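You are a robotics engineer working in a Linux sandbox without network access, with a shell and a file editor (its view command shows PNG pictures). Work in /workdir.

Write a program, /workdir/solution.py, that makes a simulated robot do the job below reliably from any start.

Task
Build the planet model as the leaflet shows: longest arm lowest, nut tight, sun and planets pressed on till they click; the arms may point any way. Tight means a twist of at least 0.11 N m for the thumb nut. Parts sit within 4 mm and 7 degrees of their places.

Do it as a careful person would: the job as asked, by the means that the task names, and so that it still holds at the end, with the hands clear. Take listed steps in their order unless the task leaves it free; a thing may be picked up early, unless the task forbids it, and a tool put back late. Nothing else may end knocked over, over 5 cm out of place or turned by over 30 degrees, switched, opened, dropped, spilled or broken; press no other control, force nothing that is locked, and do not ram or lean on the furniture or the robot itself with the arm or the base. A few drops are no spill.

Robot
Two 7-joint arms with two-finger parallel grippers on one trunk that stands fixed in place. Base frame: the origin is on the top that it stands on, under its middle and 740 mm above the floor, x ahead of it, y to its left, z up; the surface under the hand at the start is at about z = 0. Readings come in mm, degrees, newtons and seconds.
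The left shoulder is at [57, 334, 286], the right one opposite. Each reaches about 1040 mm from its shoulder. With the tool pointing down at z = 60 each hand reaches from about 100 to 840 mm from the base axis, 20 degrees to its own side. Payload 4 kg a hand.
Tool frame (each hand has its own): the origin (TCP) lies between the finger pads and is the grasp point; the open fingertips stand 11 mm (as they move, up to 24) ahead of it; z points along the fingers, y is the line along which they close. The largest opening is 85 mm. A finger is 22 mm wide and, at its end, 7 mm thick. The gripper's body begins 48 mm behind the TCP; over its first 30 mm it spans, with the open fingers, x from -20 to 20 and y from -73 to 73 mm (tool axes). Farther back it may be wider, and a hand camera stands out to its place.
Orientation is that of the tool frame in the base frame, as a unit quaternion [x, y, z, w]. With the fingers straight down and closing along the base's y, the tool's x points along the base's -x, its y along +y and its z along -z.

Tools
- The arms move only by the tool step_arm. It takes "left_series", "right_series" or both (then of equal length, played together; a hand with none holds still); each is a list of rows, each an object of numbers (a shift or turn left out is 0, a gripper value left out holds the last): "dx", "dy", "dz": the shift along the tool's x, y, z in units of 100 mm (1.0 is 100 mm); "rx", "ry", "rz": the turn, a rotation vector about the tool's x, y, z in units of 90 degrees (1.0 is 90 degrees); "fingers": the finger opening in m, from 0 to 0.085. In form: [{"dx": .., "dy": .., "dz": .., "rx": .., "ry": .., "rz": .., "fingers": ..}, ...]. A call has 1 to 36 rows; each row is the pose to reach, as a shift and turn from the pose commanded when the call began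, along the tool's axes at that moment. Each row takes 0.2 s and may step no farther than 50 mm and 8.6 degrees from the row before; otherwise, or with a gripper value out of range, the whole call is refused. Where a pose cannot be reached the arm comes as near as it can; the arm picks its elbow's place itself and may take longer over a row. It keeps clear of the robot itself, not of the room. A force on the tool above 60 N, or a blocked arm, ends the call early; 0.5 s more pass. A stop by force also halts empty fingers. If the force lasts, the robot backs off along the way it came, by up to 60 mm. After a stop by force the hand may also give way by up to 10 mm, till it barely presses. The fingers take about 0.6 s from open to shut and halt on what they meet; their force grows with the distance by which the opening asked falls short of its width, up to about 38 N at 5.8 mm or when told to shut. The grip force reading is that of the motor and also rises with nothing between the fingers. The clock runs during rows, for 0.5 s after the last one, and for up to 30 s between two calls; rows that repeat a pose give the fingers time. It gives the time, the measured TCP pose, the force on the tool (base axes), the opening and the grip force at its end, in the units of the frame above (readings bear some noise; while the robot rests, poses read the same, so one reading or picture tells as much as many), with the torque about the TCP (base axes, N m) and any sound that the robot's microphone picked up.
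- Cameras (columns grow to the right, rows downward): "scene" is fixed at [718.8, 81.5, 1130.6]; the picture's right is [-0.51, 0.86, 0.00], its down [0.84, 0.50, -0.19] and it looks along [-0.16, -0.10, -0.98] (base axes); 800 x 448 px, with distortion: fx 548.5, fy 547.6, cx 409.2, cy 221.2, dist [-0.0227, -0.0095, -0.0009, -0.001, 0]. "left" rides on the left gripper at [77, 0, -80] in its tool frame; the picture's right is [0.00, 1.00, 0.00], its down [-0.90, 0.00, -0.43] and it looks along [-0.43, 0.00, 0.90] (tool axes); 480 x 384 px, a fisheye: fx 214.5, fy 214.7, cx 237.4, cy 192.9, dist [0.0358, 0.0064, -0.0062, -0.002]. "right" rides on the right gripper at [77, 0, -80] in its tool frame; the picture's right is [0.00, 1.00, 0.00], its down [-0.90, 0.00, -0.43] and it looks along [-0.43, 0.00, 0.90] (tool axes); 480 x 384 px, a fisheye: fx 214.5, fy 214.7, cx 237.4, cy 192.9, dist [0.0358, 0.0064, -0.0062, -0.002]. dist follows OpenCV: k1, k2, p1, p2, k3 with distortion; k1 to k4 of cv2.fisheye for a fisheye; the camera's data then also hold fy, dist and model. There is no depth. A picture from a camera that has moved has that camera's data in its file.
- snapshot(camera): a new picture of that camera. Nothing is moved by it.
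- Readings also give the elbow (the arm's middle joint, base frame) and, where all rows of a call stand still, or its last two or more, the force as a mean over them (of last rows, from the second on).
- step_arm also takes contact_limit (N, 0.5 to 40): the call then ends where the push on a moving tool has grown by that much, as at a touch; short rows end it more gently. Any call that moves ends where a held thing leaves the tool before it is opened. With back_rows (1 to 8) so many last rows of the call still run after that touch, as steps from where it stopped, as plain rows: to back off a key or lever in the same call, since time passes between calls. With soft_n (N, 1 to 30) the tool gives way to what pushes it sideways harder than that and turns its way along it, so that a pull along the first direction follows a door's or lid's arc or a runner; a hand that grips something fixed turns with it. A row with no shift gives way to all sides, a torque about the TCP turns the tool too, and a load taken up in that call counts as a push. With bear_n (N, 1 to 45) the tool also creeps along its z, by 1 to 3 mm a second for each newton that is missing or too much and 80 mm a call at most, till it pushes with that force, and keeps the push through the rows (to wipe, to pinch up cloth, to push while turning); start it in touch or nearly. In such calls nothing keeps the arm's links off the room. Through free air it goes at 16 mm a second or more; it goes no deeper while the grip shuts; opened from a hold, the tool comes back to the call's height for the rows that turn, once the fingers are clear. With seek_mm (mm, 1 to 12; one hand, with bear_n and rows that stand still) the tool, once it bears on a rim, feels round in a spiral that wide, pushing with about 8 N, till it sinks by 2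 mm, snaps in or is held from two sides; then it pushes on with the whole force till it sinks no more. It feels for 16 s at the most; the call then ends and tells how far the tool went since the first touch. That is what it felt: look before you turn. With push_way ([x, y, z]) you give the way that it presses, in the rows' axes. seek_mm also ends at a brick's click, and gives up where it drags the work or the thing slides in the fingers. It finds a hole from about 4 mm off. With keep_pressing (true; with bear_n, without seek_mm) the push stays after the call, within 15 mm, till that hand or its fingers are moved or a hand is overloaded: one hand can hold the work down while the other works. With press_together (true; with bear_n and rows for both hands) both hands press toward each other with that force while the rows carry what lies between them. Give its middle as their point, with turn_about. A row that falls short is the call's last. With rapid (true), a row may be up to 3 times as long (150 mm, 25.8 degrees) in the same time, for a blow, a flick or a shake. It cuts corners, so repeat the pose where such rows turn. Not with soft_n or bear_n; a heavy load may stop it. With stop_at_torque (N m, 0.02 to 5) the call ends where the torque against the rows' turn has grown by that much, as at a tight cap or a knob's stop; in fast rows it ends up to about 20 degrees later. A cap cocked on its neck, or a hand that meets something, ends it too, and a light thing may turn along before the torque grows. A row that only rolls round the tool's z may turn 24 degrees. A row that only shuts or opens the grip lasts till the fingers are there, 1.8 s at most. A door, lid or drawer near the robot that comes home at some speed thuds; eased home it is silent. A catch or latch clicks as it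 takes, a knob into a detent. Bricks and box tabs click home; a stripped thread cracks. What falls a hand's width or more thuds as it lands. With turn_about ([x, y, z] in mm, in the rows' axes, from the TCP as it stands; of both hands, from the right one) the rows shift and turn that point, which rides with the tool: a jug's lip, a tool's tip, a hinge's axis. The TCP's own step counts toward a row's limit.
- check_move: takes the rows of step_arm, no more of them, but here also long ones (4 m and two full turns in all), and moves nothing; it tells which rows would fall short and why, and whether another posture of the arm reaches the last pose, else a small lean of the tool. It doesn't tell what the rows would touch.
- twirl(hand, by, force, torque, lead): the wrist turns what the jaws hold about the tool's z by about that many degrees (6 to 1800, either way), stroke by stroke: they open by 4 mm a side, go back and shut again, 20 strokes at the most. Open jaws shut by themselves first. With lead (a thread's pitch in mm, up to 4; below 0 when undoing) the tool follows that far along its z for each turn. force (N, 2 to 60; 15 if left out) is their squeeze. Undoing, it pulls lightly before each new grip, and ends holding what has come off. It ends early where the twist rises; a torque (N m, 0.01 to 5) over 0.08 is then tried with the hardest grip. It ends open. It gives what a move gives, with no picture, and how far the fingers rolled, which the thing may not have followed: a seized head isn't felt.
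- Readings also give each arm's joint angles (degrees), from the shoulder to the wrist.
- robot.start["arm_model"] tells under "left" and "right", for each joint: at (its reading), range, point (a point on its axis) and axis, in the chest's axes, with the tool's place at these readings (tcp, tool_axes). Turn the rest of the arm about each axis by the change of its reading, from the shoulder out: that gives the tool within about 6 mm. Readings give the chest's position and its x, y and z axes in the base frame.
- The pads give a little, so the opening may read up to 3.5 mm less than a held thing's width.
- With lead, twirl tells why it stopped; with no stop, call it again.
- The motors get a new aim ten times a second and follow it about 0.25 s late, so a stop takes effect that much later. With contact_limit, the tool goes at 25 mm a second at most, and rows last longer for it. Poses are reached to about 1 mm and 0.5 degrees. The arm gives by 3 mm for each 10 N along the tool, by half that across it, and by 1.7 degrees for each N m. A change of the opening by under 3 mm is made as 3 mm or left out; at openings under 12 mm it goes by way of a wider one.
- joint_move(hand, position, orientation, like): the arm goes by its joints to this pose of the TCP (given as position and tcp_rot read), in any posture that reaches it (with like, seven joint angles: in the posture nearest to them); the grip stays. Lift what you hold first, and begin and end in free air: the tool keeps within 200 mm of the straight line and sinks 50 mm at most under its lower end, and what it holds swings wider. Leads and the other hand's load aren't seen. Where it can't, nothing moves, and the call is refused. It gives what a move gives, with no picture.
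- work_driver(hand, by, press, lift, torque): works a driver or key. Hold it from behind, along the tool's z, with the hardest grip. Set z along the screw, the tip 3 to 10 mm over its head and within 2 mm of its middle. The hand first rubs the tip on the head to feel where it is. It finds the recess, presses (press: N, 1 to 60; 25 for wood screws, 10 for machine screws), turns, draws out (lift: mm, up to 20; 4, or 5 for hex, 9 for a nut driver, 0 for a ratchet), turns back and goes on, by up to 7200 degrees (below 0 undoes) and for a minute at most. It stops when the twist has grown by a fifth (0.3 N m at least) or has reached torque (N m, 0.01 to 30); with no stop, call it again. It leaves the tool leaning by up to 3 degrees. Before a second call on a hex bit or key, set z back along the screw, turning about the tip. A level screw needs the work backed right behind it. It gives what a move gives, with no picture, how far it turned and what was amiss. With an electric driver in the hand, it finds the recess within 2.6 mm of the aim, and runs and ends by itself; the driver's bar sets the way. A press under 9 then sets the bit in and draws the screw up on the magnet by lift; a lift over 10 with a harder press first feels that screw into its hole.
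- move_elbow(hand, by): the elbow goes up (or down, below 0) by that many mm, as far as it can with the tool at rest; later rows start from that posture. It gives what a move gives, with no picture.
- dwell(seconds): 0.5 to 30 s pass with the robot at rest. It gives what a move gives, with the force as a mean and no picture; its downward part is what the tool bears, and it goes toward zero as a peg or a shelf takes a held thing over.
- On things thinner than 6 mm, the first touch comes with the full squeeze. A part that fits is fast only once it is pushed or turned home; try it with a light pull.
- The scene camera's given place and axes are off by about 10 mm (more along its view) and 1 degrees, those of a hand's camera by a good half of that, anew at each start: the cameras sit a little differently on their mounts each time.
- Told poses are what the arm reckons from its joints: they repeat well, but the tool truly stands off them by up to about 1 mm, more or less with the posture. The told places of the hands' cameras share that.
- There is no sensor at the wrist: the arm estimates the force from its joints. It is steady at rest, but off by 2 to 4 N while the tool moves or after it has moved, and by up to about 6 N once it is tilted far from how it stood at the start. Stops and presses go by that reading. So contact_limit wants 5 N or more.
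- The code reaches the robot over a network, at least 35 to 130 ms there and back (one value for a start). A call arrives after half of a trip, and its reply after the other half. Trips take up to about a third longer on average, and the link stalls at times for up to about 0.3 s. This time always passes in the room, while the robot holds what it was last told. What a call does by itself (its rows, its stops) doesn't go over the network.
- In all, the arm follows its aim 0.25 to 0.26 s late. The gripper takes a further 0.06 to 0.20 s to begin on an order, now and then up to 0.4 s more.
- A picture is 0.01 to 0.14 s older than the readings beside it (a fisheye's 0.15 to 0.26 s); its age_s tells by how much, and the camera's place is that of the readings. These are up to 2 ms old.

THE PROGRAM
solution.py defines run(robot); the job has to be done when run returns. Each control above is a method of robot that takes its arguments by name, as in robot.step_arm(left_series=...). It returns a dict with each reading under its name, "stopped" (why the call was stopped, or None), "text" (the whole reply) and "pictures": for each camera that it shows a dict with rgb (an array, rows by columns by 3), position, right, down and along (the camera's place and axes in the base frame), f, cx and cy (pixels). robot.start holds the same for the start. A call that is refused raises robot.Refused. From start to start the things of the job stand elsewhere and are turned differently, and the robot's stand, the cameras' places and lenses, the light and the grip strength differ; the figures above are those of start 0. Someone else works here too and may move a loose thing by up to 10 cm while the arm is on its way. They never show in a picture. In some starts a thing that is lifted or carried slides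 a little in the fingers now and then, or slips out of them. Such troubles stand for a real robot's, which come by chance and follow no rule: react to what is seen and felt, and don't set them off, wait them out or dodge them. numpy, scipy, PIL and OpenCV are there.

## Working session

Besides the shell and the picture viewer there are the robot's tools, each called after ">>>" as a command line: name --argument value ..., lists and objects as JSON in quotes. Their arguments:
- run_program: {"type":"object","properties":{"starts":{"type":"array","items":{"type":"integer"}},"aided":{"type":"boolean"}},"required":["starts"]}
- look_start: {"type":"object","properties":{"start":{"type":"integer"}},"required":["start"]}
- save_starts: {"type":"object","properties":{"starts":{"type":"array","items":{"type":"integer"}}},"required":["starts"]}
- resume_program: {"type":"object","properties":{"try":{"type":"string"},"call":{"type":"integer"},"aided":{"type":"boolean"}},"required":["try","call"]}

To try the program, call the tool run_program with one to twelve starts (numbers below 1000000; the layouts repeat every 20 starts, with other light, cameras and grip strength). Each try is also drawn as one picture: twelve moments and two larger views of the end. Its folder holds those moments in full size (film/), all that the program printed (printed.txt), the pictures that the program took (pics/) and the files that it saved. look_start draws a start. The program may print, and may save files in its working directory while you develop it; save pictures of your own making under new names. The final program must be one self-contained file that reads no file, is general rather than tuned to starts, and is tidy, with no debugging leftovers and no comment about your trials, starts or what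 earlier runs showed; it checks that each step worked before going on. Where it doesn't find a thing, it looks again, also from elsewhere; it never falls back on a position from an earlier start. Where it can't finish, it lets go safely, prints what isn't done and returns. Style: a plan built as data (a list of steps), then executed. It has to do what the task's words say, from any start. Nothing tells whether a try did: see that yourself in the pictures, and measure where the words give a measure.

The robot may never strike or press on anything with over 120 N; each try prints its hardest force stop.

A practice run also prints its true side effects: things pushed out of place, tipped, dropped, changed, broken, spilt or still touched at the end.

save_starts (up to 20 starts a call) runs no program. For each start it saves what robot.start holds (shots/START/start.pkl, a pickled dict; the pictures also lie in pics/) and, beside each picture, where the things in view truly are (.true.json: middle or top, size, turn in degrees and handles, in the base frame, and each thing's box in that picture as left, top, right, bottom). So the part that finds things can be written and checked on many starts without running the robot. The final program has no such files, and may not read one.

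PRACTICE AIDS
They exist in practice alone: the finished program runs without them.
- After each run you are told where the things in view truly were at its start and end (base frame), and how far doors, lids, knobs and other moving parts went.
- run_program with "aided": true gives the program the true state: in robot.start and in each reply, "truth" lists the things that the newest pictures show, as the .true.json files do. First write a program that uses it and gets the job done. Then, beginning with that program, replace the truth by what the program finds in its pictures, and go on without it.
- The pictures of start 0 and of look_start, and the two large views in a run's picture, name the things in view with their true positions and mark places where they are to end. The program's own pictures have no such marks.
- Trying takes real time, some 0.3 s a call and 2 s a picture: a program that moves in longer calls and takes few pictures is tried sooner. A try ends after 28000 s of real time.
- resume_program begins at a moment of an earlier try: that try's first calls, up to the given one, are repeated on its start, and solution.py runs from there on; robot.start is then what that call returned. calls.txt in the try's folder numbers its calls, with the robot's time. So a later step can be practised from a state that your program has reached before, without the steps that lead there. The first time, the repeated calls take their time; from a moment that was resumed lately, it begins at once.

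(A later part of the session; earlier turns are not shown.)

View /tmp/m0.png

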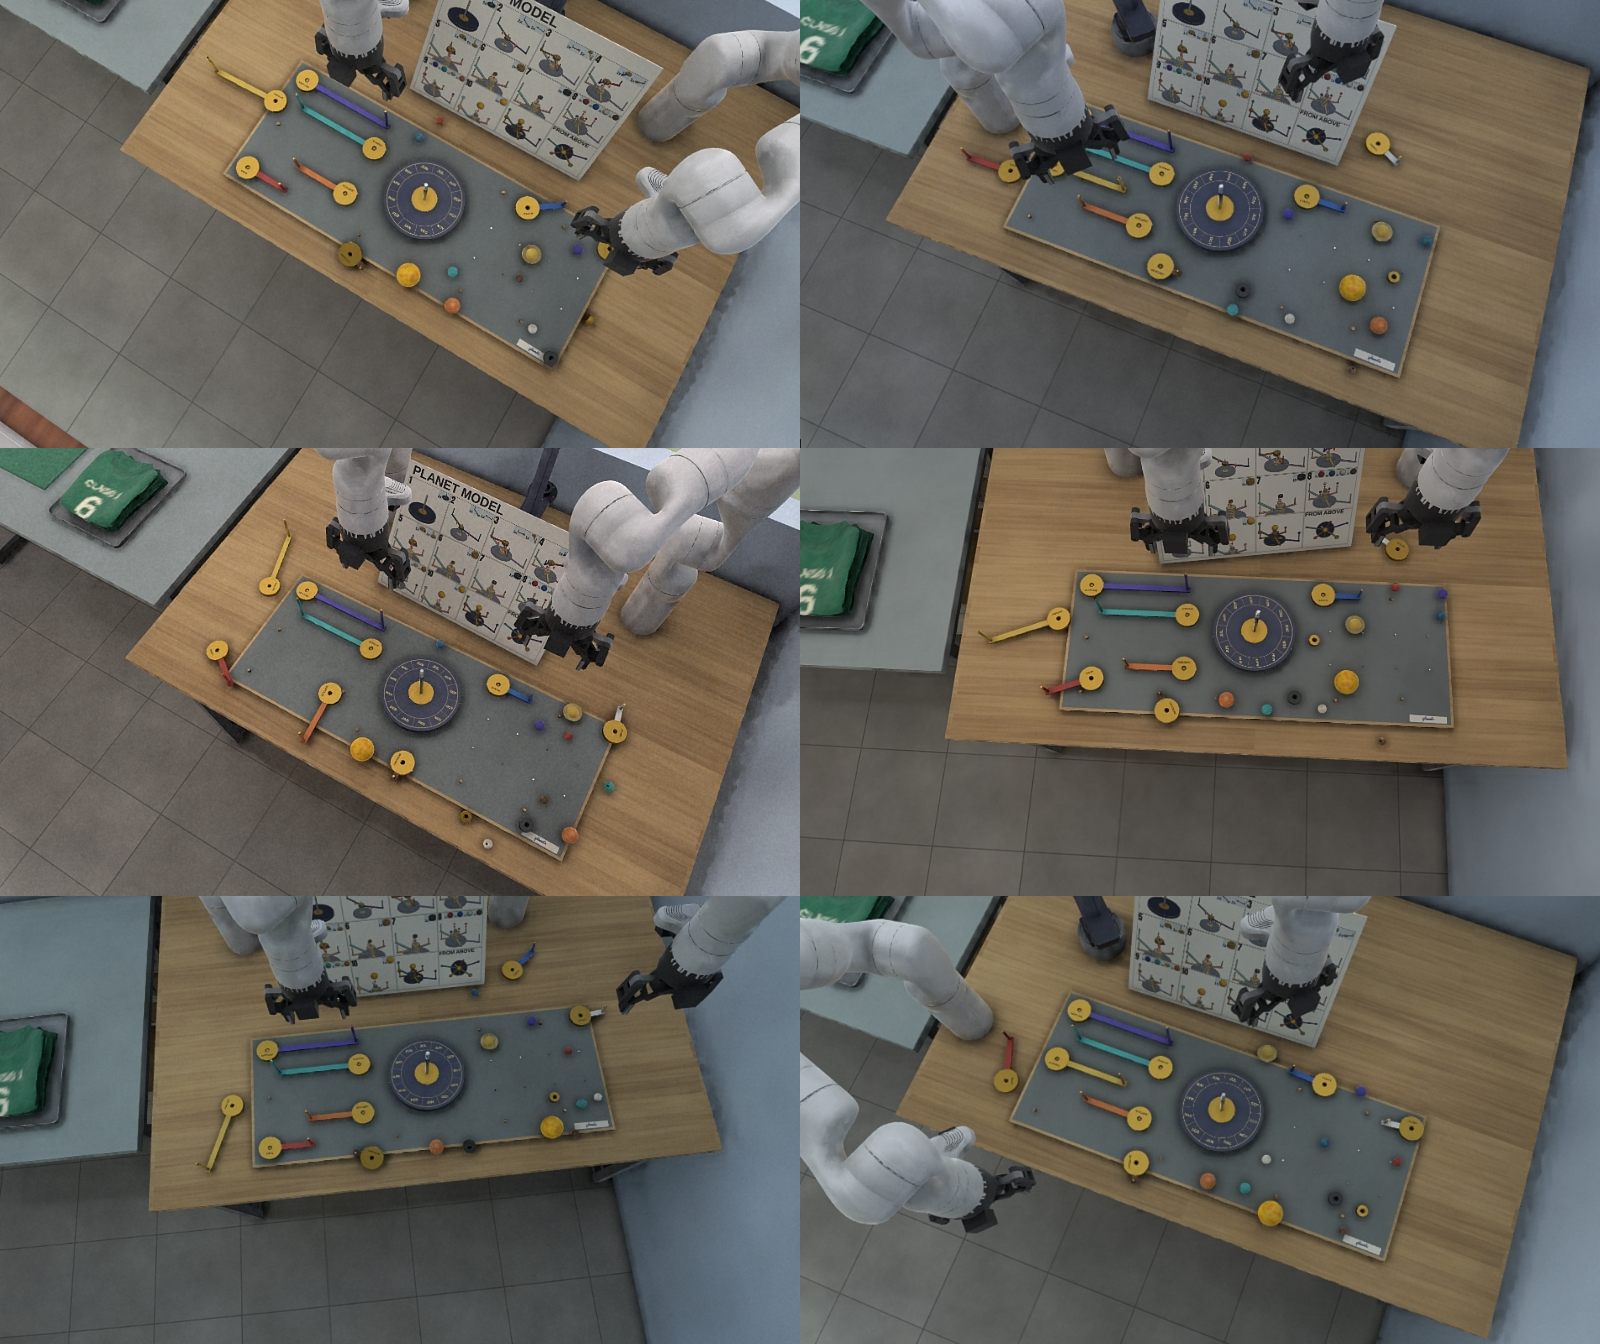

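```bash
cd /workdir; python3 -c "
import cv2,numpy as np
for g,r in enumerate([range(6,12),range(12,18),[18,19,0,1,2,3]]):
    ims=[cv2.imread(f'shots/{s}/pics/000_scene.png') for s in r]
    cv2.imwrite(f'/tmp/m{g}.png',np.vstack([np.hstack(ims[i*2:i*2+2]) for i in range(3)]))
im=cv2.imread('shots/0/pics/000_scene.png')
cv2.imwrite('/tmp/leaf.png',cv2.resize(im[0:190,400:680],None,fx=5,fy=5,interpolation=cv2.INTER_CUBIC))
"
python3 -c "
import json,pickle
for s in range(20):
    seen={}
    for c in ['scene','left','right']:
        d=json.load(open(f'shots/{s}/pics/000_{c}.true.json'))
        for t in d['things']:
            seen[(t['name'],tuple(t['centre']))]=t
    st=pickle.load(open(f'shots/{s}/start.pkl','rb'))
    print('---',s,st['left_position'],st['left_tcp_rot'],st['right_position'],st['right_tcp_rot'],st['chest position'],st['chest axes'],st['pictures']['scene']['position'])
    print('; '.join('%s %d,%d,%d y%d%s'%(t['name'].replace('model ','').replace('planet ','').replace(' ball','')+(str(int(t['size'][0])) if 'arm' in t['name'] else ''),*t['centre'],t['yaw'],(' T%d'%t['tilt']) if t['tilt'] else '') for k,t in sorted(seen.items(), key=lambda kv:(kv[0][0],-kv[1]['size'][0]))))
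"
```

```text
--- 0 [459.4, 290.2, 298.4] [0.0, 1.0, 0.0, 0.001] [425.2, -175.1, 319.9] [0.0, 1.0, 0.0, 0.0] [0.2, -0.1, 285.6] [[1.0, 0.0, 0.0], [0.0, 1.0, 0.0], [0.0, 0.0, 1.0]] [ 718.8   81.5 1130.6]
brass collar 521,395,10 y-6 T90; earth 367,-100,17 y157; jupiter 640,140,23 y-119; mars 309,-83,7 y132; neptune 408,306,18 y17; saturn 466,228,20 y94; uranus 580,107,18 y-58; arm236 379,-285,52 y90; arm212 437,-251,47 y-90; arm181 458,-476,43 y-88; arm147 553,-219,38 y-90; arm123 611,-341,34 y90; arm104 367,196,29 y126; arm85 355,361,25 y-177; arm67 660,-85,18 y75 T16; base 480,-20,74 y90
--- 1 [427.3, 170.4, 329.5] [0.0, 1.0, -0.001, 0.001] [413.0, -202.7, 349.8] [0.0, 1.0, 0.0, 0.0] [0.1, -0.0, 285.9] [[1.0, 0.0, 0.0], [0.0, 1.0, 0.0], [0.0, 0.0, 1.0]] [ 769.3 -174.4 1067.5]
brass collar 703,242,14 y114; earth 666,335,17 y54; jupiter 771,170,23 y20; mars 367,95,15 y172; neptune 510,117,18 y-44; saturn 616,265,20 y114; uranus 635,-61,18 y19; arm236 208,-116,52 y45; arm212 273,-133,47 y-135; arm181 270,-217,43 y45; arm147 378,-192,38 y-135; arm123 171,-378,26 y-133; arm104 510,186,29 y45; arm85 462,361,17 y16; arm67 510,-145,20 y45; base 447,-1,74 y-40
--- 2 [419.7, 187.4, 324.9] [0.0, 1.0, 0.0, 0.001] [434.4, -149.5, 327.8] [0.001, 1.0, 0.0, 0.0] [0.0, 0.0, 285.9] [[1.0, -0.0004, 0.0], [0.0004, 1.0, 0.0], [0.0, 0.0, 1.0]] [ 883.8  184.9 1127.5]
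brass collar 662,181,10 y-83 T23; earth 352,-40,17 y-93; jupiter 600,372,23 y177; mars 413,293,15 y-24; neptune 422,231,18 y-93; saturn 362,280,20 y-114; uranus 471,406,9 y43 T153; arm236 379,-285,52 y90; arm212 437,-251,47 y-90; arm181 345,-485,35 y-164; arm147 620,-188,38 y5; arm123 625,-443,30 y55 T4; arm104 379,142,29 y90; arm85 340,371,25 y-172; arm67 638,19,20 y0; base 480,-20,74 y90
--- 3 [423.3, 180.6, 358.1] [-0.003, 1.0, 0.0, -0.001] [430.2, -163.8, 316.5] [0.0, 1.0, 0.0, 0.001] [0.0, 0.1, 285.9] [[1.0, 0.0, 0.0], [0.0, 1.0, 0.0], [0.0, 0.0, 1.0]] [ 827.4 -107.2 1124.6]
brass collar 481,96,14 y-86; earth 414,361,17 y-69; jupiter 616,-80,23 y-115; mars 355,268,15 y-55; neptune 366,367,18 y-73; saturn 444,180,20 y-138; uranus 631,2,18 y93; arm236 379,-285,52 y90; arm212 437,-251,47 y-90; arm181 480,-503,38 y-70 T3; arm147 553,-219,38 y-90; arm123 596,-392,34 y-70; arm104 379,142,29 y90; arm85 251,264,17 y-127; arm67 634,-203,20 y-153; base 469,-29,74 y-173
--- 4 [513.3, 449.6, 325.4] [0.0, 1.0, 0.0, 0.0] [445.3, -114.1, 280.6] [0.0, 1.0, 0.0, -0.001] [-0.0, -0.0, 285.8] [[1.0, -0.0004, 0.0], [0.0004, 1.0, 0.0], [0.0, 0.0, 1.0]] [ 877.7   19.4 1078.2]
brass collar 564,356,14 y130; earth 280,220,9 y-136; jupiter 649,82,23 y-54; mars 457,409,15 y-77; neptune 375,338,18 y114; saturn 416,232,20 y75; uranus 586,413,18 y-57; arm236 379,-185,52 y90; arm212 437,-151,47 y-90; arm181 563,-386,35 y-21; arm147 553,-119,38 y-90; arm123 611,-242,34 y90; arm104 212,339,21 y130; arm85 371,471,25 y95; arm67 654,-67,19 y-114 T17; base 480,80,74 y90
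--- 5 [423.8, 177.7, 335.1] [0.0, 1.0, 0.0, 0.0] [498.9, -335.6, 244.4] [0.0, 1.0, 0.0, 0.0] [-0.0, -0.1, 285.7] [[1.0, 0.0, 0.0], [0.0, 1.0, 0.0], [0.0, 0.0, 1.0]] [ 708.1  -72.4 1109.6]
brass collar 764,236,14 y-109; earth 612,232,17 y-2 T4; jupiter 585,-14,23 y116; mars 708,347,15 y-143; neptune 548,349,18 y177; saturn 392,210,13 y-159 T7; uranus 628,47,18 y1; arm236 208,-45,52 y45; arm212 273,-62,47 y-135; arm181 270,-147,43 y45; arm147 378,-121,38 y-135; arm123 188,-292,26 y156; arm104 483,269,29 y-139; arm85 648,392,25 y-128; arm67 500,-132,20 y-29; base 467,71,74 y45
--- 6 [477.1, 260.7, 278.0] [-0.001, 1.0, 0.0, 0.0] [366.4, -83.4, 327.2] [0.0, 1.0, 0.0, 0.0] [0.0, 0.1, 285.8] [[1.0, 0.0, 0.0], [0.0, 1.0, 0.0], [0.0, 0.0, 1.0]] [ 766.2  -96.  1067.7]
brass collar 589,-29,14 y-16; earth 531,102,17 y-143; jupiter 619,100,23 y18; mars 462,383,7 y83; neptune 715,308,18 y179; saturn 667,233,20 y-18; uranus 696,83,18 y-123; arm236 206,-108,52 y45; arm212 271,-125,47 y-135; arm181 269,-210,43 y45; arm147 376,-184,38 y-135; arm123 252,-363,34 y-178; arm104 522,213,29 y-52; arm85 610,358,24 y-61 T11; arm67 621,-97,17 y-79 T13; base 426,11,74 y44
--- 7 [429.1, 165.3, 296.2] [0.0, 1.0, 0.0, 0.0] [489.2, -236.4, 310.7] [0.0, 1.0, 0.0, 0.001] [0.1, -0.0, 285.7] [[1.0, 0.0, 0.0], [0.0, 1.0, 0.0], [0.0, 0.0, 1.0]] [ 867.8 -141.2 1025.5]
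brass collar 790,93,14 y104; earth 518,123,17 y-150; jupiter 831,136,23 y101; mars 645,346,15 y-106; neptune 531,336,10 y168; saturn 646,206,20 y-104; uranus 666,-79,10 y-83; arm236 208,-116,52 y45; arm212 273,-133,47 y-135; arm181 270,-217,43 y45; arm147 378,-192,38 y-135; arm123 320,-352,34 y-81; arm104 510,186,29 y45; arm85 606,282,25 y45; arm67 549,-160,20 y60 T19; base 467,0,74 y45
--- 8 [483.6, 248.0, 300.9] [0.0, 1.0, 0.0, 0.001] [364.1, -94.1, 348.0] [-0.001, 1.0, -0.001, 0.0] [0.1, 0.2, 285.8] [[1.0, 0.0, 0.0], [0.0, 1.0, 0.0], [0.0, 0.0, 1.0]] [ 746.7 -249.9 1110.5]
brass collar 543,200,14 y37; earth 331,-49,9 y25 T39; jupiter 474,365,23 y89; mars 433,135,15 y-87; neptune 421,250,18 y165; saturn 418,336,20 y124; uranus 532,315,18 y156; arm236 379,-285,52 y90; arm212 437,-251,47 y-90; arm181 427,-475,35 y-165; arm147 566,-205,38 y-10; arm123 580,-289,34 y177; arm104 379,142,29 y90; arm85 314,278,21 y-139 T10; arm67 613,-49,20 y92; base 480,-20,74 y90
--- 9 [426.3, 173.2, 268.8] [0.0, 1.0, 0.0, 0.0] [445.2, -114.4, 306.3] [0.0, 1.0, 0.0, -0.001] [0.1, -0.0, 285.7] [[1.0, 0.0, 0.0], [0.0, 1.0, 0.0], [0.0, 0.0, 1.0]] [ 661.9 -317.4 1398.6]
brass collar 819,189,14 y53; earth 475,359,9 y-178; jupiter 537,-130,23 y-147; mars 528,99,15 y51; neptune 666,335,18 y159; saturn 517,220,20 y16; uranus 773,296,9 y-59 T153; arm236 208,-116,52 y45; arm212 273,-133,47 y-135; arm181 270,-217,43 y45; arm147 378,-192,38 y-135; arm123 279,-308,34 y-141; arm104 436,166,29 y46; arm85 622,277,25 y-50; arm67 632,-80,19 y-135 T19; base 467,0,74 y45
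--- 10 [498.4, 372.0, 306.1] [0.001, 1.0, 0.0, 0.0] [376.1, -21.9, 274.8] [0.001, 1.0, 0.001, 0.001] [0.0, -0.2, 285.9] [[1.0, -0.0004, 0.0], [0.0004, 1.0, 0.0], [0.0, 0.0, 1.0]] [ 923.1   51.1 1102.3]
brass collar 644,364,14 y-150; earth 385,471,17 y60; jupiter 497,227,23 y174; mars 459,442,16 y-54 T3; neptune 308,232,10 y138; saturn 446,343,20 y158; uranus 506,288,18 y-58; arm236 379,-185,52 y90; arm212 437,-151,47 y-90; arm181 456,-389,39 y-83 T4; arm147 553,-119,38 y-90; arm123 584,-391,26 y-123; arm104 379,242,29 y90; arm85 333,367,25 y-167; arm67 643,-27,20 y11; base 480,80,74 y90
--- 11 [427.4, 169.7, 302.8] [0.0, 1.0, 0.0, 0.0] [437.5, -140.7, 255.3] [0.0, 1.0, 0.0, 0.0] [-0.0, 0.1, 285.7] [[1.0, 0.0, 0.0], [0.0, 1.0, 0.0], [0.0, 0.0, 1.0]] [ 852.3 -360.4 1093. ]
brass collar 661,207,10 y-118 T24; earth 420,310,17 y149; jupiter 606,168,23 y49; mars 389,250,15 y-6; neptune 434,92,18 y-105; saturn 323,240,12 y48; uranus 582,379,18 y98; arm236 379,-285,52 y90; arm212 437,-251,47 y-90; arm181 464,-524,35 y-76; arm147 553,-219,38 y-90; arm123 564,-332,34 y-179; arm104 379,142,29 y90; arm85 301,333,20 y-176 T7; arm67 642,-217,20 y-155; base 480,-20,74 y90
--- 12 [446.5, 310.7, 278.5] [0.0, 1.0, -0.001, 0.002] [456.2, -56.8, 255.6] [0.0, 1.0, 0.0, 0.0] [-0.1, -0.1, 285.9] [[1.0, 0.0, 0.0], [0.0, 1.0, 0.0], [0.0, 0.0, 1.0]] [1098.3  621.1  713.8]
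brass collar 525,282,14 y-88; earth 430,210,17 y-163; jupiter 605,318,23 y147; mars 372,455,15 y90; neptune 449,360,18 y150; saturn 239,400,12 y1; uranus 639,262,18 y-32; arm236 379,-185,52 y90; arm212 437,-151,47 y-90; arm181 495,-212,43 y90; arm147 621,-221,48 y-157 T16; arm123 614,-380,26 y-24; arm104 379,242,29 y90; arm85 290,301,17 y-4; arm67 647,-64,22 y170 T18; base 480,80,74 y90
--- 13 [506.7, 196.2, 255.1] [0.0, 1.0, 0.0, 0.0] [442.0, -126.4, 252.2] [0.0, 1.0, 0.0, 0.0] [0.0, 0.1, 285.7] [[1.0, 0.0, 0.0], [0.0, 1.0, 0.0], [0.0, 0.0, 1.0]] [ 778.4   63.2 1105.5]
brass collar 641,23,14 y165; earth 299,220,9 y-159; jupiter 539,369,23 y-50; mars 426,109,15 y-99; neptune 349,349,18 y161; saturn 390,182,20 y-75; uranus 510,205,18 y-159; arm236 379,-285,52 y90; arm212 437,-251,47 y-90; arm181 495,-312,43 y90; arm147 553,-219,38 y-90; arm123 479,-487,26 y-146; arm104 329,71,27 y91 T15; arm85 434,289,25 y-71; arm67 641,-193,20 y59; base 480,-20,74 y90
--- 14 [418.5, 190.8, 317.6] [0.0, 1.0, -0.001, 0.001] [432.6, -156.0, 301.0] [0.0, 1.0, 0.0, 0.0] [-0.0, 0.0, 285.9] [[1.0, 0.0, 0.0], [0.0, 1.0, 0.0], [0.0, 0.0, 1.0]] [ 832.5  -59.5 1080.5]
brass collar 654,-32,14 y57; earth 391,154,9 y-144 T153; jupiter 566,90,23 y-31; mars 684,291,15 y14; neptune 520,365,10 y-159; saturn 606,169,20 y45; uranus 610,52,18 y-123; arm236 208,-116,52 y45; arm212 273,-133,47 y-135; arm181 270,-217,43 y45; arm147 378,-192,38 y-135; arm123 235,-369,34 y-140; arm104 494,208,29 y30; arm85 606,282,25 y45; arm67 423,-283,21 y139 T16; base 467,0,74 y45
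--- 15 [439.6, 319.7, 339.0] [0.001, 1.0, 0.001, 0.001] [456.4, -54.5, 268.5] [0.002, 1.0, 0.0, 0.0] [0.1, -0.0, 285.9] [[1.0, -0.0004, 0.0], [0.0004, 1.0, 0.0], [0.0, 0.0, 1.0]] [1023.5 -421.7  764.9]
brass collar 623,446,14 y-120; earth 455,274,17 y51; jupiter 569,381,23 y75; mars 290,342,7 y98; neptune 379,252,18 y-12; saturn 202,344,12 y11; uranus 675,114,9 y-164 T153; arm236 379,-185,52 y90; arm212 437,-151,47 y-90; arm181 495,-213,43 y90; arm147 553,-119,38 y-90; arm123 617,-287,34 y55; arm104 349,148,29 y82; arm85 424,451,25 y-2; arm67 639,-27,20 y14; base 480,80,74 y90
--- 16 [412.8, 201.8, 347.8] [0.0, 1.0, 0.0, 0.0] [426.7, -172.8, 327.9] [0.001, 1.0, 0.001, 0.001] [-0.1, -0.1, 285.9] [[1.0, 0.0, 0.0], [0.0, 1.0, 0.0], [0.0, 0.0, 1.0]] [ 823.3  -55.4 1062.4]
brass collar 535,-98,14 y47; earth 468,367,9 y-122; jupiter 825,264,14 y-125 T152; mars 674,240,15 y-86; neptune 701,293,18 y-22; saturn 624,177,20 y173; uranus 650,-42,18 y-54; arm236 208,-116,52 y45; arm212 273,-133,47 y-135; arm181 270,-217,43 y45; arm147 378,-192,38 y-135; arm123 209,-372,26 y127; arm104 500,193,29 y-155; arm85 621,360,25 y129; arm67 495,-191,20 y-78; base 467,0,74 y45
--- 17 [424.4, 177.1, 288.8] [0.0, 1.0, 0.0, 0.0] [433.6, -152.6, 345.7] [-0.001, 1.0, 0.0, 0.0] [0.0, 0.0, 285.9] [[1.0, 0.0, 0.0], [0.0, 1.0, 0.0], [0.0, 0.0, 1.0]] [ 922.4  -19.5 1064.6]
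brass collar 477,293,14 y113; earth 351,-118,17 y43; jupiter 590,323,23 y69; mars 281,270,7 y-21; neptune 375,349,18 y-165; saturn 344,46,20 y-138; uranus 497,243,18 y78; arm236 379,-285,52 y90; arm212 437,-251,47 y-90; arm181 494,-464,43 y-64; arm147 553,-219,38 y-90; arm123 611,-341,34 y90; arm104 379,142,29 y90; arm85 379,278,25 y90; arm67 622,-217,20 y-90; base 480,-20,74 y90
--- 18 [490.9, 232.8, 319.6] [0.0, 1.0, 0.0, 0.0] [425.5, -174.9, 356.3] [0.0, 1.0, 0.001, 0.001] [-0.2, -0.0, 285.8] [[1.0, 0.0, 0.0], [0.0, 1.0, 0.0], [0.0, 0.0, 1.0]] [ 827.3  -77.  1159.1]
brass collar 665,199,10 y-86 T90; earth 420,373,17 y-50; jupiter 605,-64,23 y-53; mars 295,208,7 y-176; neptune 368,342,18 y-28; saturn 208,287,12 y138; uranus 574,333,18 y-35; arm236 317,-374,46 y-89 T12; arm212 437,-251,47 y-90; arm181 530,-524,35 y-106; arm147 553,-219,38 y-90; arm123 611,-342,34 y90; arm104 410,157,29 y38; arm85 389,284,25 y-176; arm67 662,-141,18 y22 T13; base 480,-20,74 y90
--- 19 [426.4, 171.9, 355.4] [0.0, 1.0, 0.0, 0.001] [424.0, -179.7, 342.3] [0.0, 1.0, 0.001, 0.002] [0.1, 0.1, 285.8] [[1.0, 0.0, 0.0], [0.0, 1.0, 0.0], [0.0, 0.0, 1.0]] [ 738.1 -286.5 1150.4]
brass collar 605,140,11 y-157 T39; earth 403,42,17 y50; jupiter 546,-49,23 y95; mars 358,168,15 y176; neptune 245,216,10 y-122; saturn 409,148,20 y90; uranus 460,359,10 y124; arm236 329,-335,52 y90; arm212 387,-301,47 y-90; arm181 455,-542,38 y-64 T4; arm147 503,-269,38 y-90; arm123 561,-391,34 y90; arm104 329,92,29 y90; arm85 323,246,25 y-173; arm67 580,16,20 y83; base 430,-70,74 y90
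```

View /tmp/m0.png

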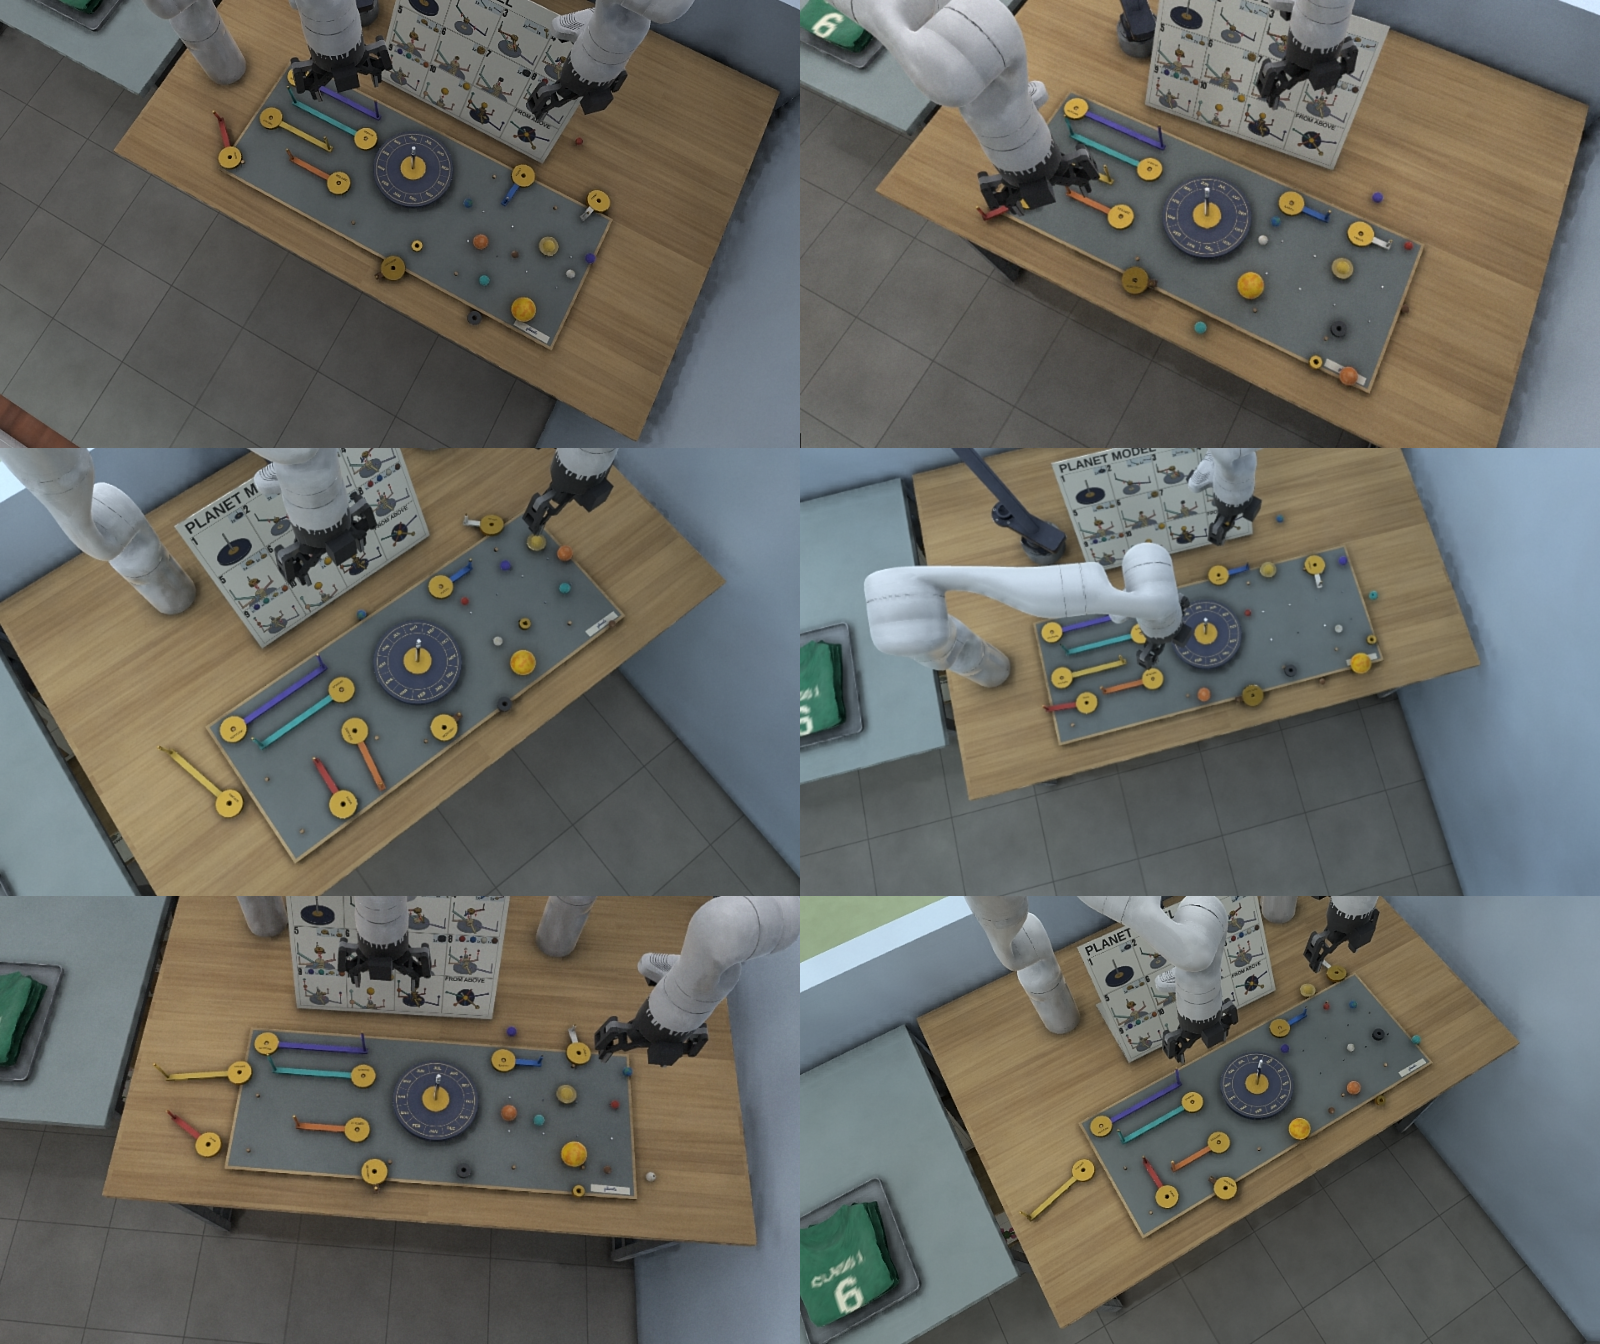

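View /tmp/m1.png

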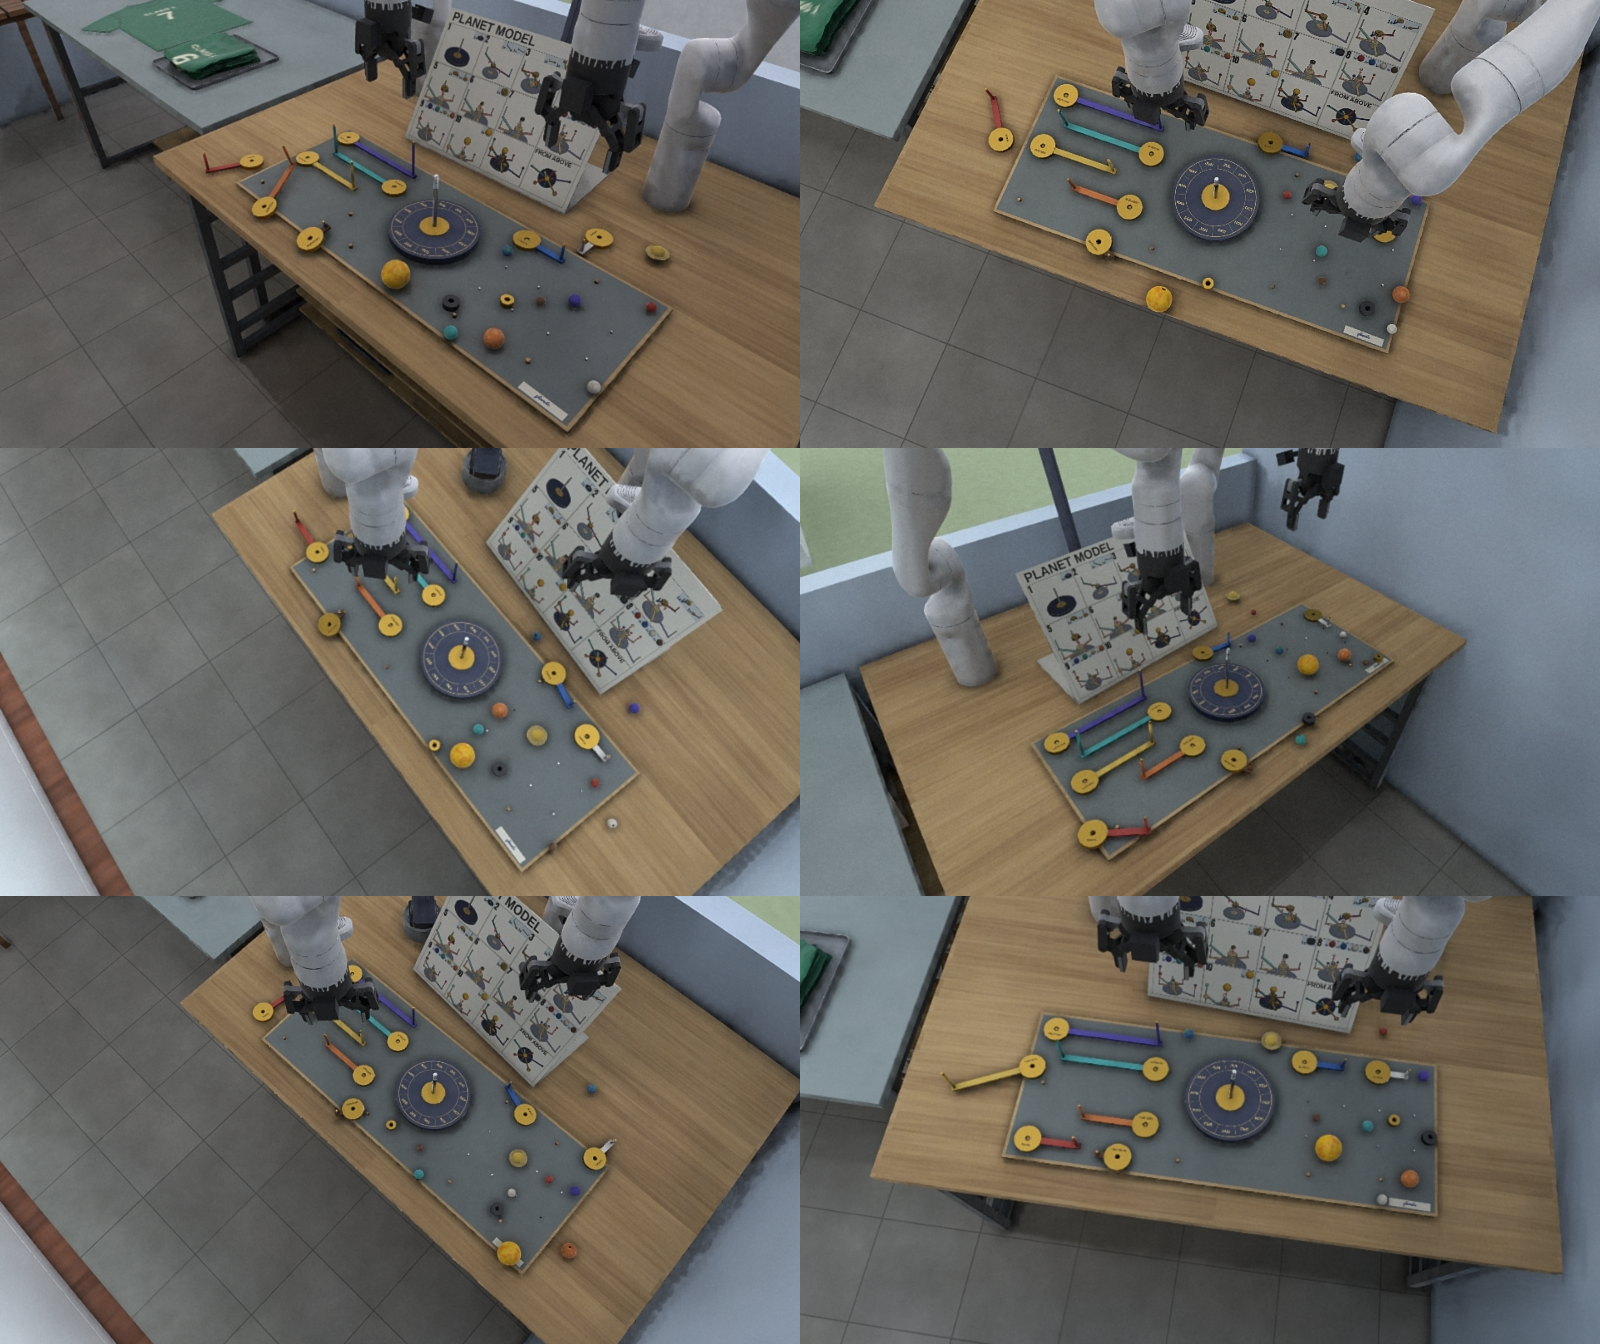

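View /tmp/leaf.png

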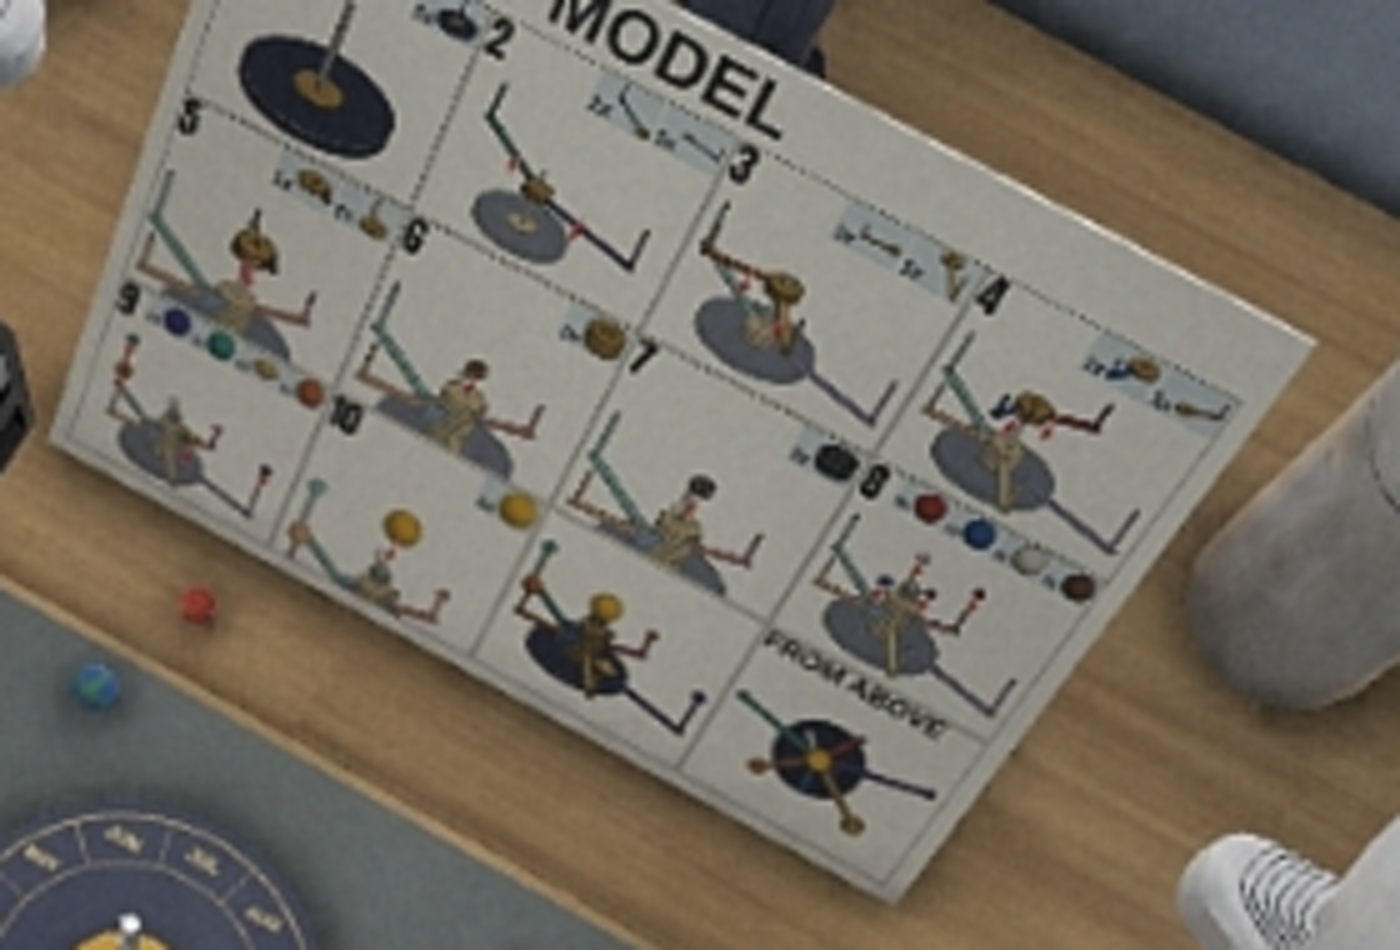

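```bash
mkdir -p /workdir/dev; cd /workdir; cat > dev/lib0.py <<'EOF'
import numpy as np, pickle, os, sys, time
from scipy.spatial.transform import Rotation as Rot
def down(yaw=0.0):
    """tool pointing down; yaw 0: tool x along -x"""
    return (Rot.from_euler('z',yaw,degrees=True)*Rot.from_quat([0,1,0,0])).as_matrix()
def frame(z,x):
    z=np.array(z,float);z/=np.linalg.norm(z);x=np.array(x,float);x-=z*(x@z);x/=np.linalg.norm(x)
    return np.c_[x,np.cross(z,x),z]
class Hand:
    def __init__(s,robot,name):
        s.r=robot;s.n=name;st=robot.start
        s.p=np.array(st[name+'_position'],float);s.R=Rot.from_quat(st[name+'_tcp_rot']).as_matrix();s.last=st
    def sync(s):
        s.p=np.array(s.last[s.n+'_position'],float);s.R=Rot.from_quat(s.last[s.n+'_tcp_rot']).as_matrix()
    def go(s,p=None,R=None,f=None,step=45,astep=8,hold=0,**kw):
        p=s.p if p is None else np.array(p,float);R=s.R if R is None else R
        while True:
            d=s.R.T@(p-s.p);rv=Rot.from_matrix(s.R.T@R).as_rotvec(degrees=True)
            n=max(1,int(np.ceil(np.linalg.norm(d)/step)),int(np.ceil(np.linalg.norm(rv)/astep)))
            m=min(n,36-hold);rows=[]
            for i in list(range(1,m+1))+[m]*hold:
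                a=i/n;row=dict(zip(['dx','dy','dz','rx','ry','rz'],map(float,np.r_[d*a/100,rv*a/90])))
                if f is not None:row['fingers']=f/1000
                rows.append(row)
            s.last=s.r.step_arm(**{s.n+'_series':rows},**kw)
            s.p=s.p+s.R@d*m/n;s.R=s.R@Rot.from_rotvec(rv*m/n,degrees=True).as_matrix()
            if s.last['stopped']: s.sync();break
            if m==n:break
        return s.last
    def snap(s,tag=None):
        r=s.r.snapshot(camera=s.n);pic=dict(r['pictures'][s.n]);pic['tcp']=np.array(s.last[s.n+'_position']);pic['quat']=np.array(s.last[s.n+'_tcp_rot']);pic['gap']=s.last[s.n+'_finger_gap'];pic['truth']=r.get('truth')
        if tag: pickle.dump(pic,open(f'{tag}.pkl','wb'))
        return pic,r
EOF
cat > dev/e1.py <<'EOF'
def run(robot):
    print(os.getcwd(),os.listdir('.'),sys.version,os.path.exists('/workdir/dev/lib0.py'))
    print(dir(robot))
    print(robot.start.get('truth'))
    R=Hand(robot,'right');L=Hand(robot,'left')
    t=time.time()
    r=L.go([400,450,300]);print(time.time()-t);print(r['text']);print(r.keys(),r['pictures'].keys())
    t=time.time()
    pic,r=L.snap('a');print(time.time()-t);print(r['text'],r.keys())
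    # leaflet: the camera looks back at it
    Rl=frame([-0.6,0,-0.8],[0.8,0,-0.6])
    r=robot.joint_move(hand='right',position=[400,-100,300],orientation=Rot.from_matrix(down(180)).as_quat().tolist());R.last=r;R.sync();print(r['text'])
    for k,(x,y,z) in enumerate([(330,-120,230),(330,-10,230),(330,100,230),(340,100,130),(340,-10,130),(340,-120,130)]):
        r=R.go([x,y,z],frame([-0.45,0,-0.9],[1,0,0]));print(r['text']);R.snap(f'leaf{k}')
EOF
cat dev/lib0.py dev/e1.py > solution.py
```

```text
(no output)
```

>>> run_program --starts '[0]' --aided true

```text
start 0: the program ran to its end; ended at 21 s after 15 calls; force stops 0; side effects: none; picture: runs/002_start0/film.png
truly, at the start (base frame, mm): planet model base middle [480.0, -20.0, 74.0], turned 90.0 degrees; planet arm middle [379.0, -285.0, 52.0], turned 90.0 degrees; planet arm middle [437.0, -251.0, 47.0], turned -90.0 degrees; planet arm middle [458.0, -476.0, 43.0], turned -88.0 degrees; planet arm middle [553.0, -219.0, 38.0], turned -90.0 degrees; planet arm middle [611.0, -341.0, 34.0], turned 90.0 degrees; planet arm middle [367.0, 196.0, 29.0], turned 126.0 degrees; planet arm middle [355.0, 361.0, 25.0], turned -177.0 degrees; planet arm middle [660.0, -85.0, 18.0], turned 75.0 degrees; brass collar middle [521.0, 395.0, 10.0], turned -6.0 degrees; model neptune ball middle [408.0, 306.0, 18.0], turned 17.0 degrees; model uranus ball middle [580.0, 107.0, 18.0], turned -58.0 degrees; model saturn ball middle [466.0, 228.0, 20.0], turned 94.0 degrees; model jupiter ball middle [640.0, 140.0, 23.0], turned -119.0 degrees; model mars ball middle [309.0, -83.0, 7.0], turned 132.0 degrees; model earth ball middle [367.0, -100.0, 17.0], turned 157.0 degrees
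truly, at the end (base frame, mm): planet model base middle [480.0, -20.0, 74.0], turned 90.0 degrees; planet arm middle [379.0, -285.0, 52.0], turned 90.0 degrees; planet arm middle [437.0, -251.0, 47.0], turned -90.0 degrees; planet arm middle [458.0, -476.0, 43.0], turned -88.0 degrees; planet arm middle [553.0, -219.0, 38.0], turned -90.0 degrees; planet arm middle [611.0, -341.0, 34.0], turned 90.0 degrees; planet arm middle [367.0, 196.0, 29.0], turned 126.0 degrees; planet arm middle [355.0, 361.0, 25.0], turned -177.0 degrees; planet arm middle [660.0, -85.0, 18.0], turned 75.0 degrees; brass collar middle [521.0, 395.0, 10.0], turned -6.0 degrees; model neptune ball middle [408.0, 306.0, 18.0], turned 17.0 degrees; model uranus ball middle [580.0, 107.0, 18.0], turned -58.0 degrees; model saturn ball middle [466.0, 228.0, 20.0], turned 94.0 degrees; model jupiter ball middle [640.0, 140.0, 23.0], turned -119.0 degrees; model mars ball middle [309.0, -83.0, 7.0], turned 132.0 degrees; model earth ball middle [367.0, -100.0, 17.0], turned 157.0 degrees
 43.9, 13.1, 61.8, -25.8, 96.0, -39.4]
right_elbow: [241.1, -100.1, 588.1]
right joints allow a turn about the tool's z of: [150.0, -270.0]
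chest position: [0.2, -0.1, 285.6]
chest axes: [[1.0, 0.0, 0.0], [0.0, 1.0, 0.0], [0.0, 0.0, 1.0]]
t: 17.6
left_position: [399.7, 450.2, 300.0]
left_tcp_rot: [0.0, 1.0, 0.0, 0.001]
left_ft_force: [-0.5, -1.5, 1.2]
left_moment: [0.14, -0.14, 0.0]
left_finger_gap: 85.2
left_finger_force: 0.2
left_joint angles: [-76.1, 31.0, -86.9, 97.5, 31.2, 81.9, 164.8]
left_elbow: [100.1, 538.1, 649.9]
right_position: [340.3, 99.8, 129.6]
right_tcp_rot: [0.974, 0.001, -0.228, 0.003]
right_ft_force: [-0.7, -0.2, -1.5]
right_moment: [-0.04, 0.08, 0.23]
right_finger_gap: 85.2
right_finger_force: 0.0
right_joint angles: [51.6, 50.4, 11.8, 68.1, -26.3, 84.0, -34.4]
right_elbow: [266.1, -79.0, 553.2]
right joints allow a turn about the tool's z of: [160.0, -260.0]
chest position: [0.2, -0.1, 285.6]
chest axes: [[1.0, 0.0, 0.0], [0.0, 1.0, 0.0], [0.0, 0.0, 1.0]]
t: 19.6
left_position: [399.6, 450.2, 300.1]
left_tcp_rot: [0.0, 1.0, 0.0, 0.001]
left_ft_force: [-0.3, -1.5, 1.1]
left_moment: [0.12, -0.13, 0.0]
left_finger_gap: 85.2
left_finger_force: 0.1
left_joint angles: [-76.1, 31.0, -86.9, 97.5, 31.2, 81.9, 164.8]
left_elbow: [100.1, 538.1, 649.9]
right_position: [340.1, -10.4, 129.2]
right_tcp_rot: [0.974, 0.001, -0.228, 0.003]
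right_ft_force: [-0.2, -0.1, -1.9]
right_moment: [0.1, 0.04, 0.18]
right_finger_gap: 85.2
right_finger_force: 0.0
right_joint angles: [45.7, 41.9, 13.9, 86.8, -23.7, 76.8, -22.8]
right_elbow: [261.0, -131.9, 598.1]
right joints allow a turn about the tool's z of: [190.0, -280.0]
chest position: [0.2, -0.1, 285.6]
chest axes: [[1.0, 0.0, 0.0], [0.0, 1.0, 0.0], [0.0, 0.0, 1.0]]
t: 20.8
left_position: [399.7, 450.2, 300.0]
left_tcp_rot: [0.0, 1.0, -0.001, 0.001]
left_ft_force: [-0.3, -1.5, 1.1]
left_moment: [0.15, -0.13, 0.0]
left_finger_gap: 85.2
left_finger_force: 0.1
left_joint angles: [-76.1, 31.0, -86.9, 97.5, 31.2, 81.9, 164.8]
left_elbow: [100.1, 538.1, 649.9]
right_position: [340.4, -120.7, 130.3]
right_tcp_rot: [0.974, 0.0, -0.228, 0.002]
right_ft_force: [-1.0, 0.6, -2.1]
right_moment: [0.02, 0.01, 0.05]
right_finger_gap: 85.2
right_finger_force: 0.1
right_joint angles: [36.7, 35.8, 15.4, 99.6, -19.4, 72.0, -11.8]
right_elbow: [262.1, -186.1, 626.0]
right joints allow a turn about the tool's z of: [210.0, -270.0]
chest position: [0.2, -0.1, 285.6]
chest axes: [[1.0, 0.0, 0.0], [0.0, 1.0, 0.0], [0.0, 0.0, 1.0]]
```

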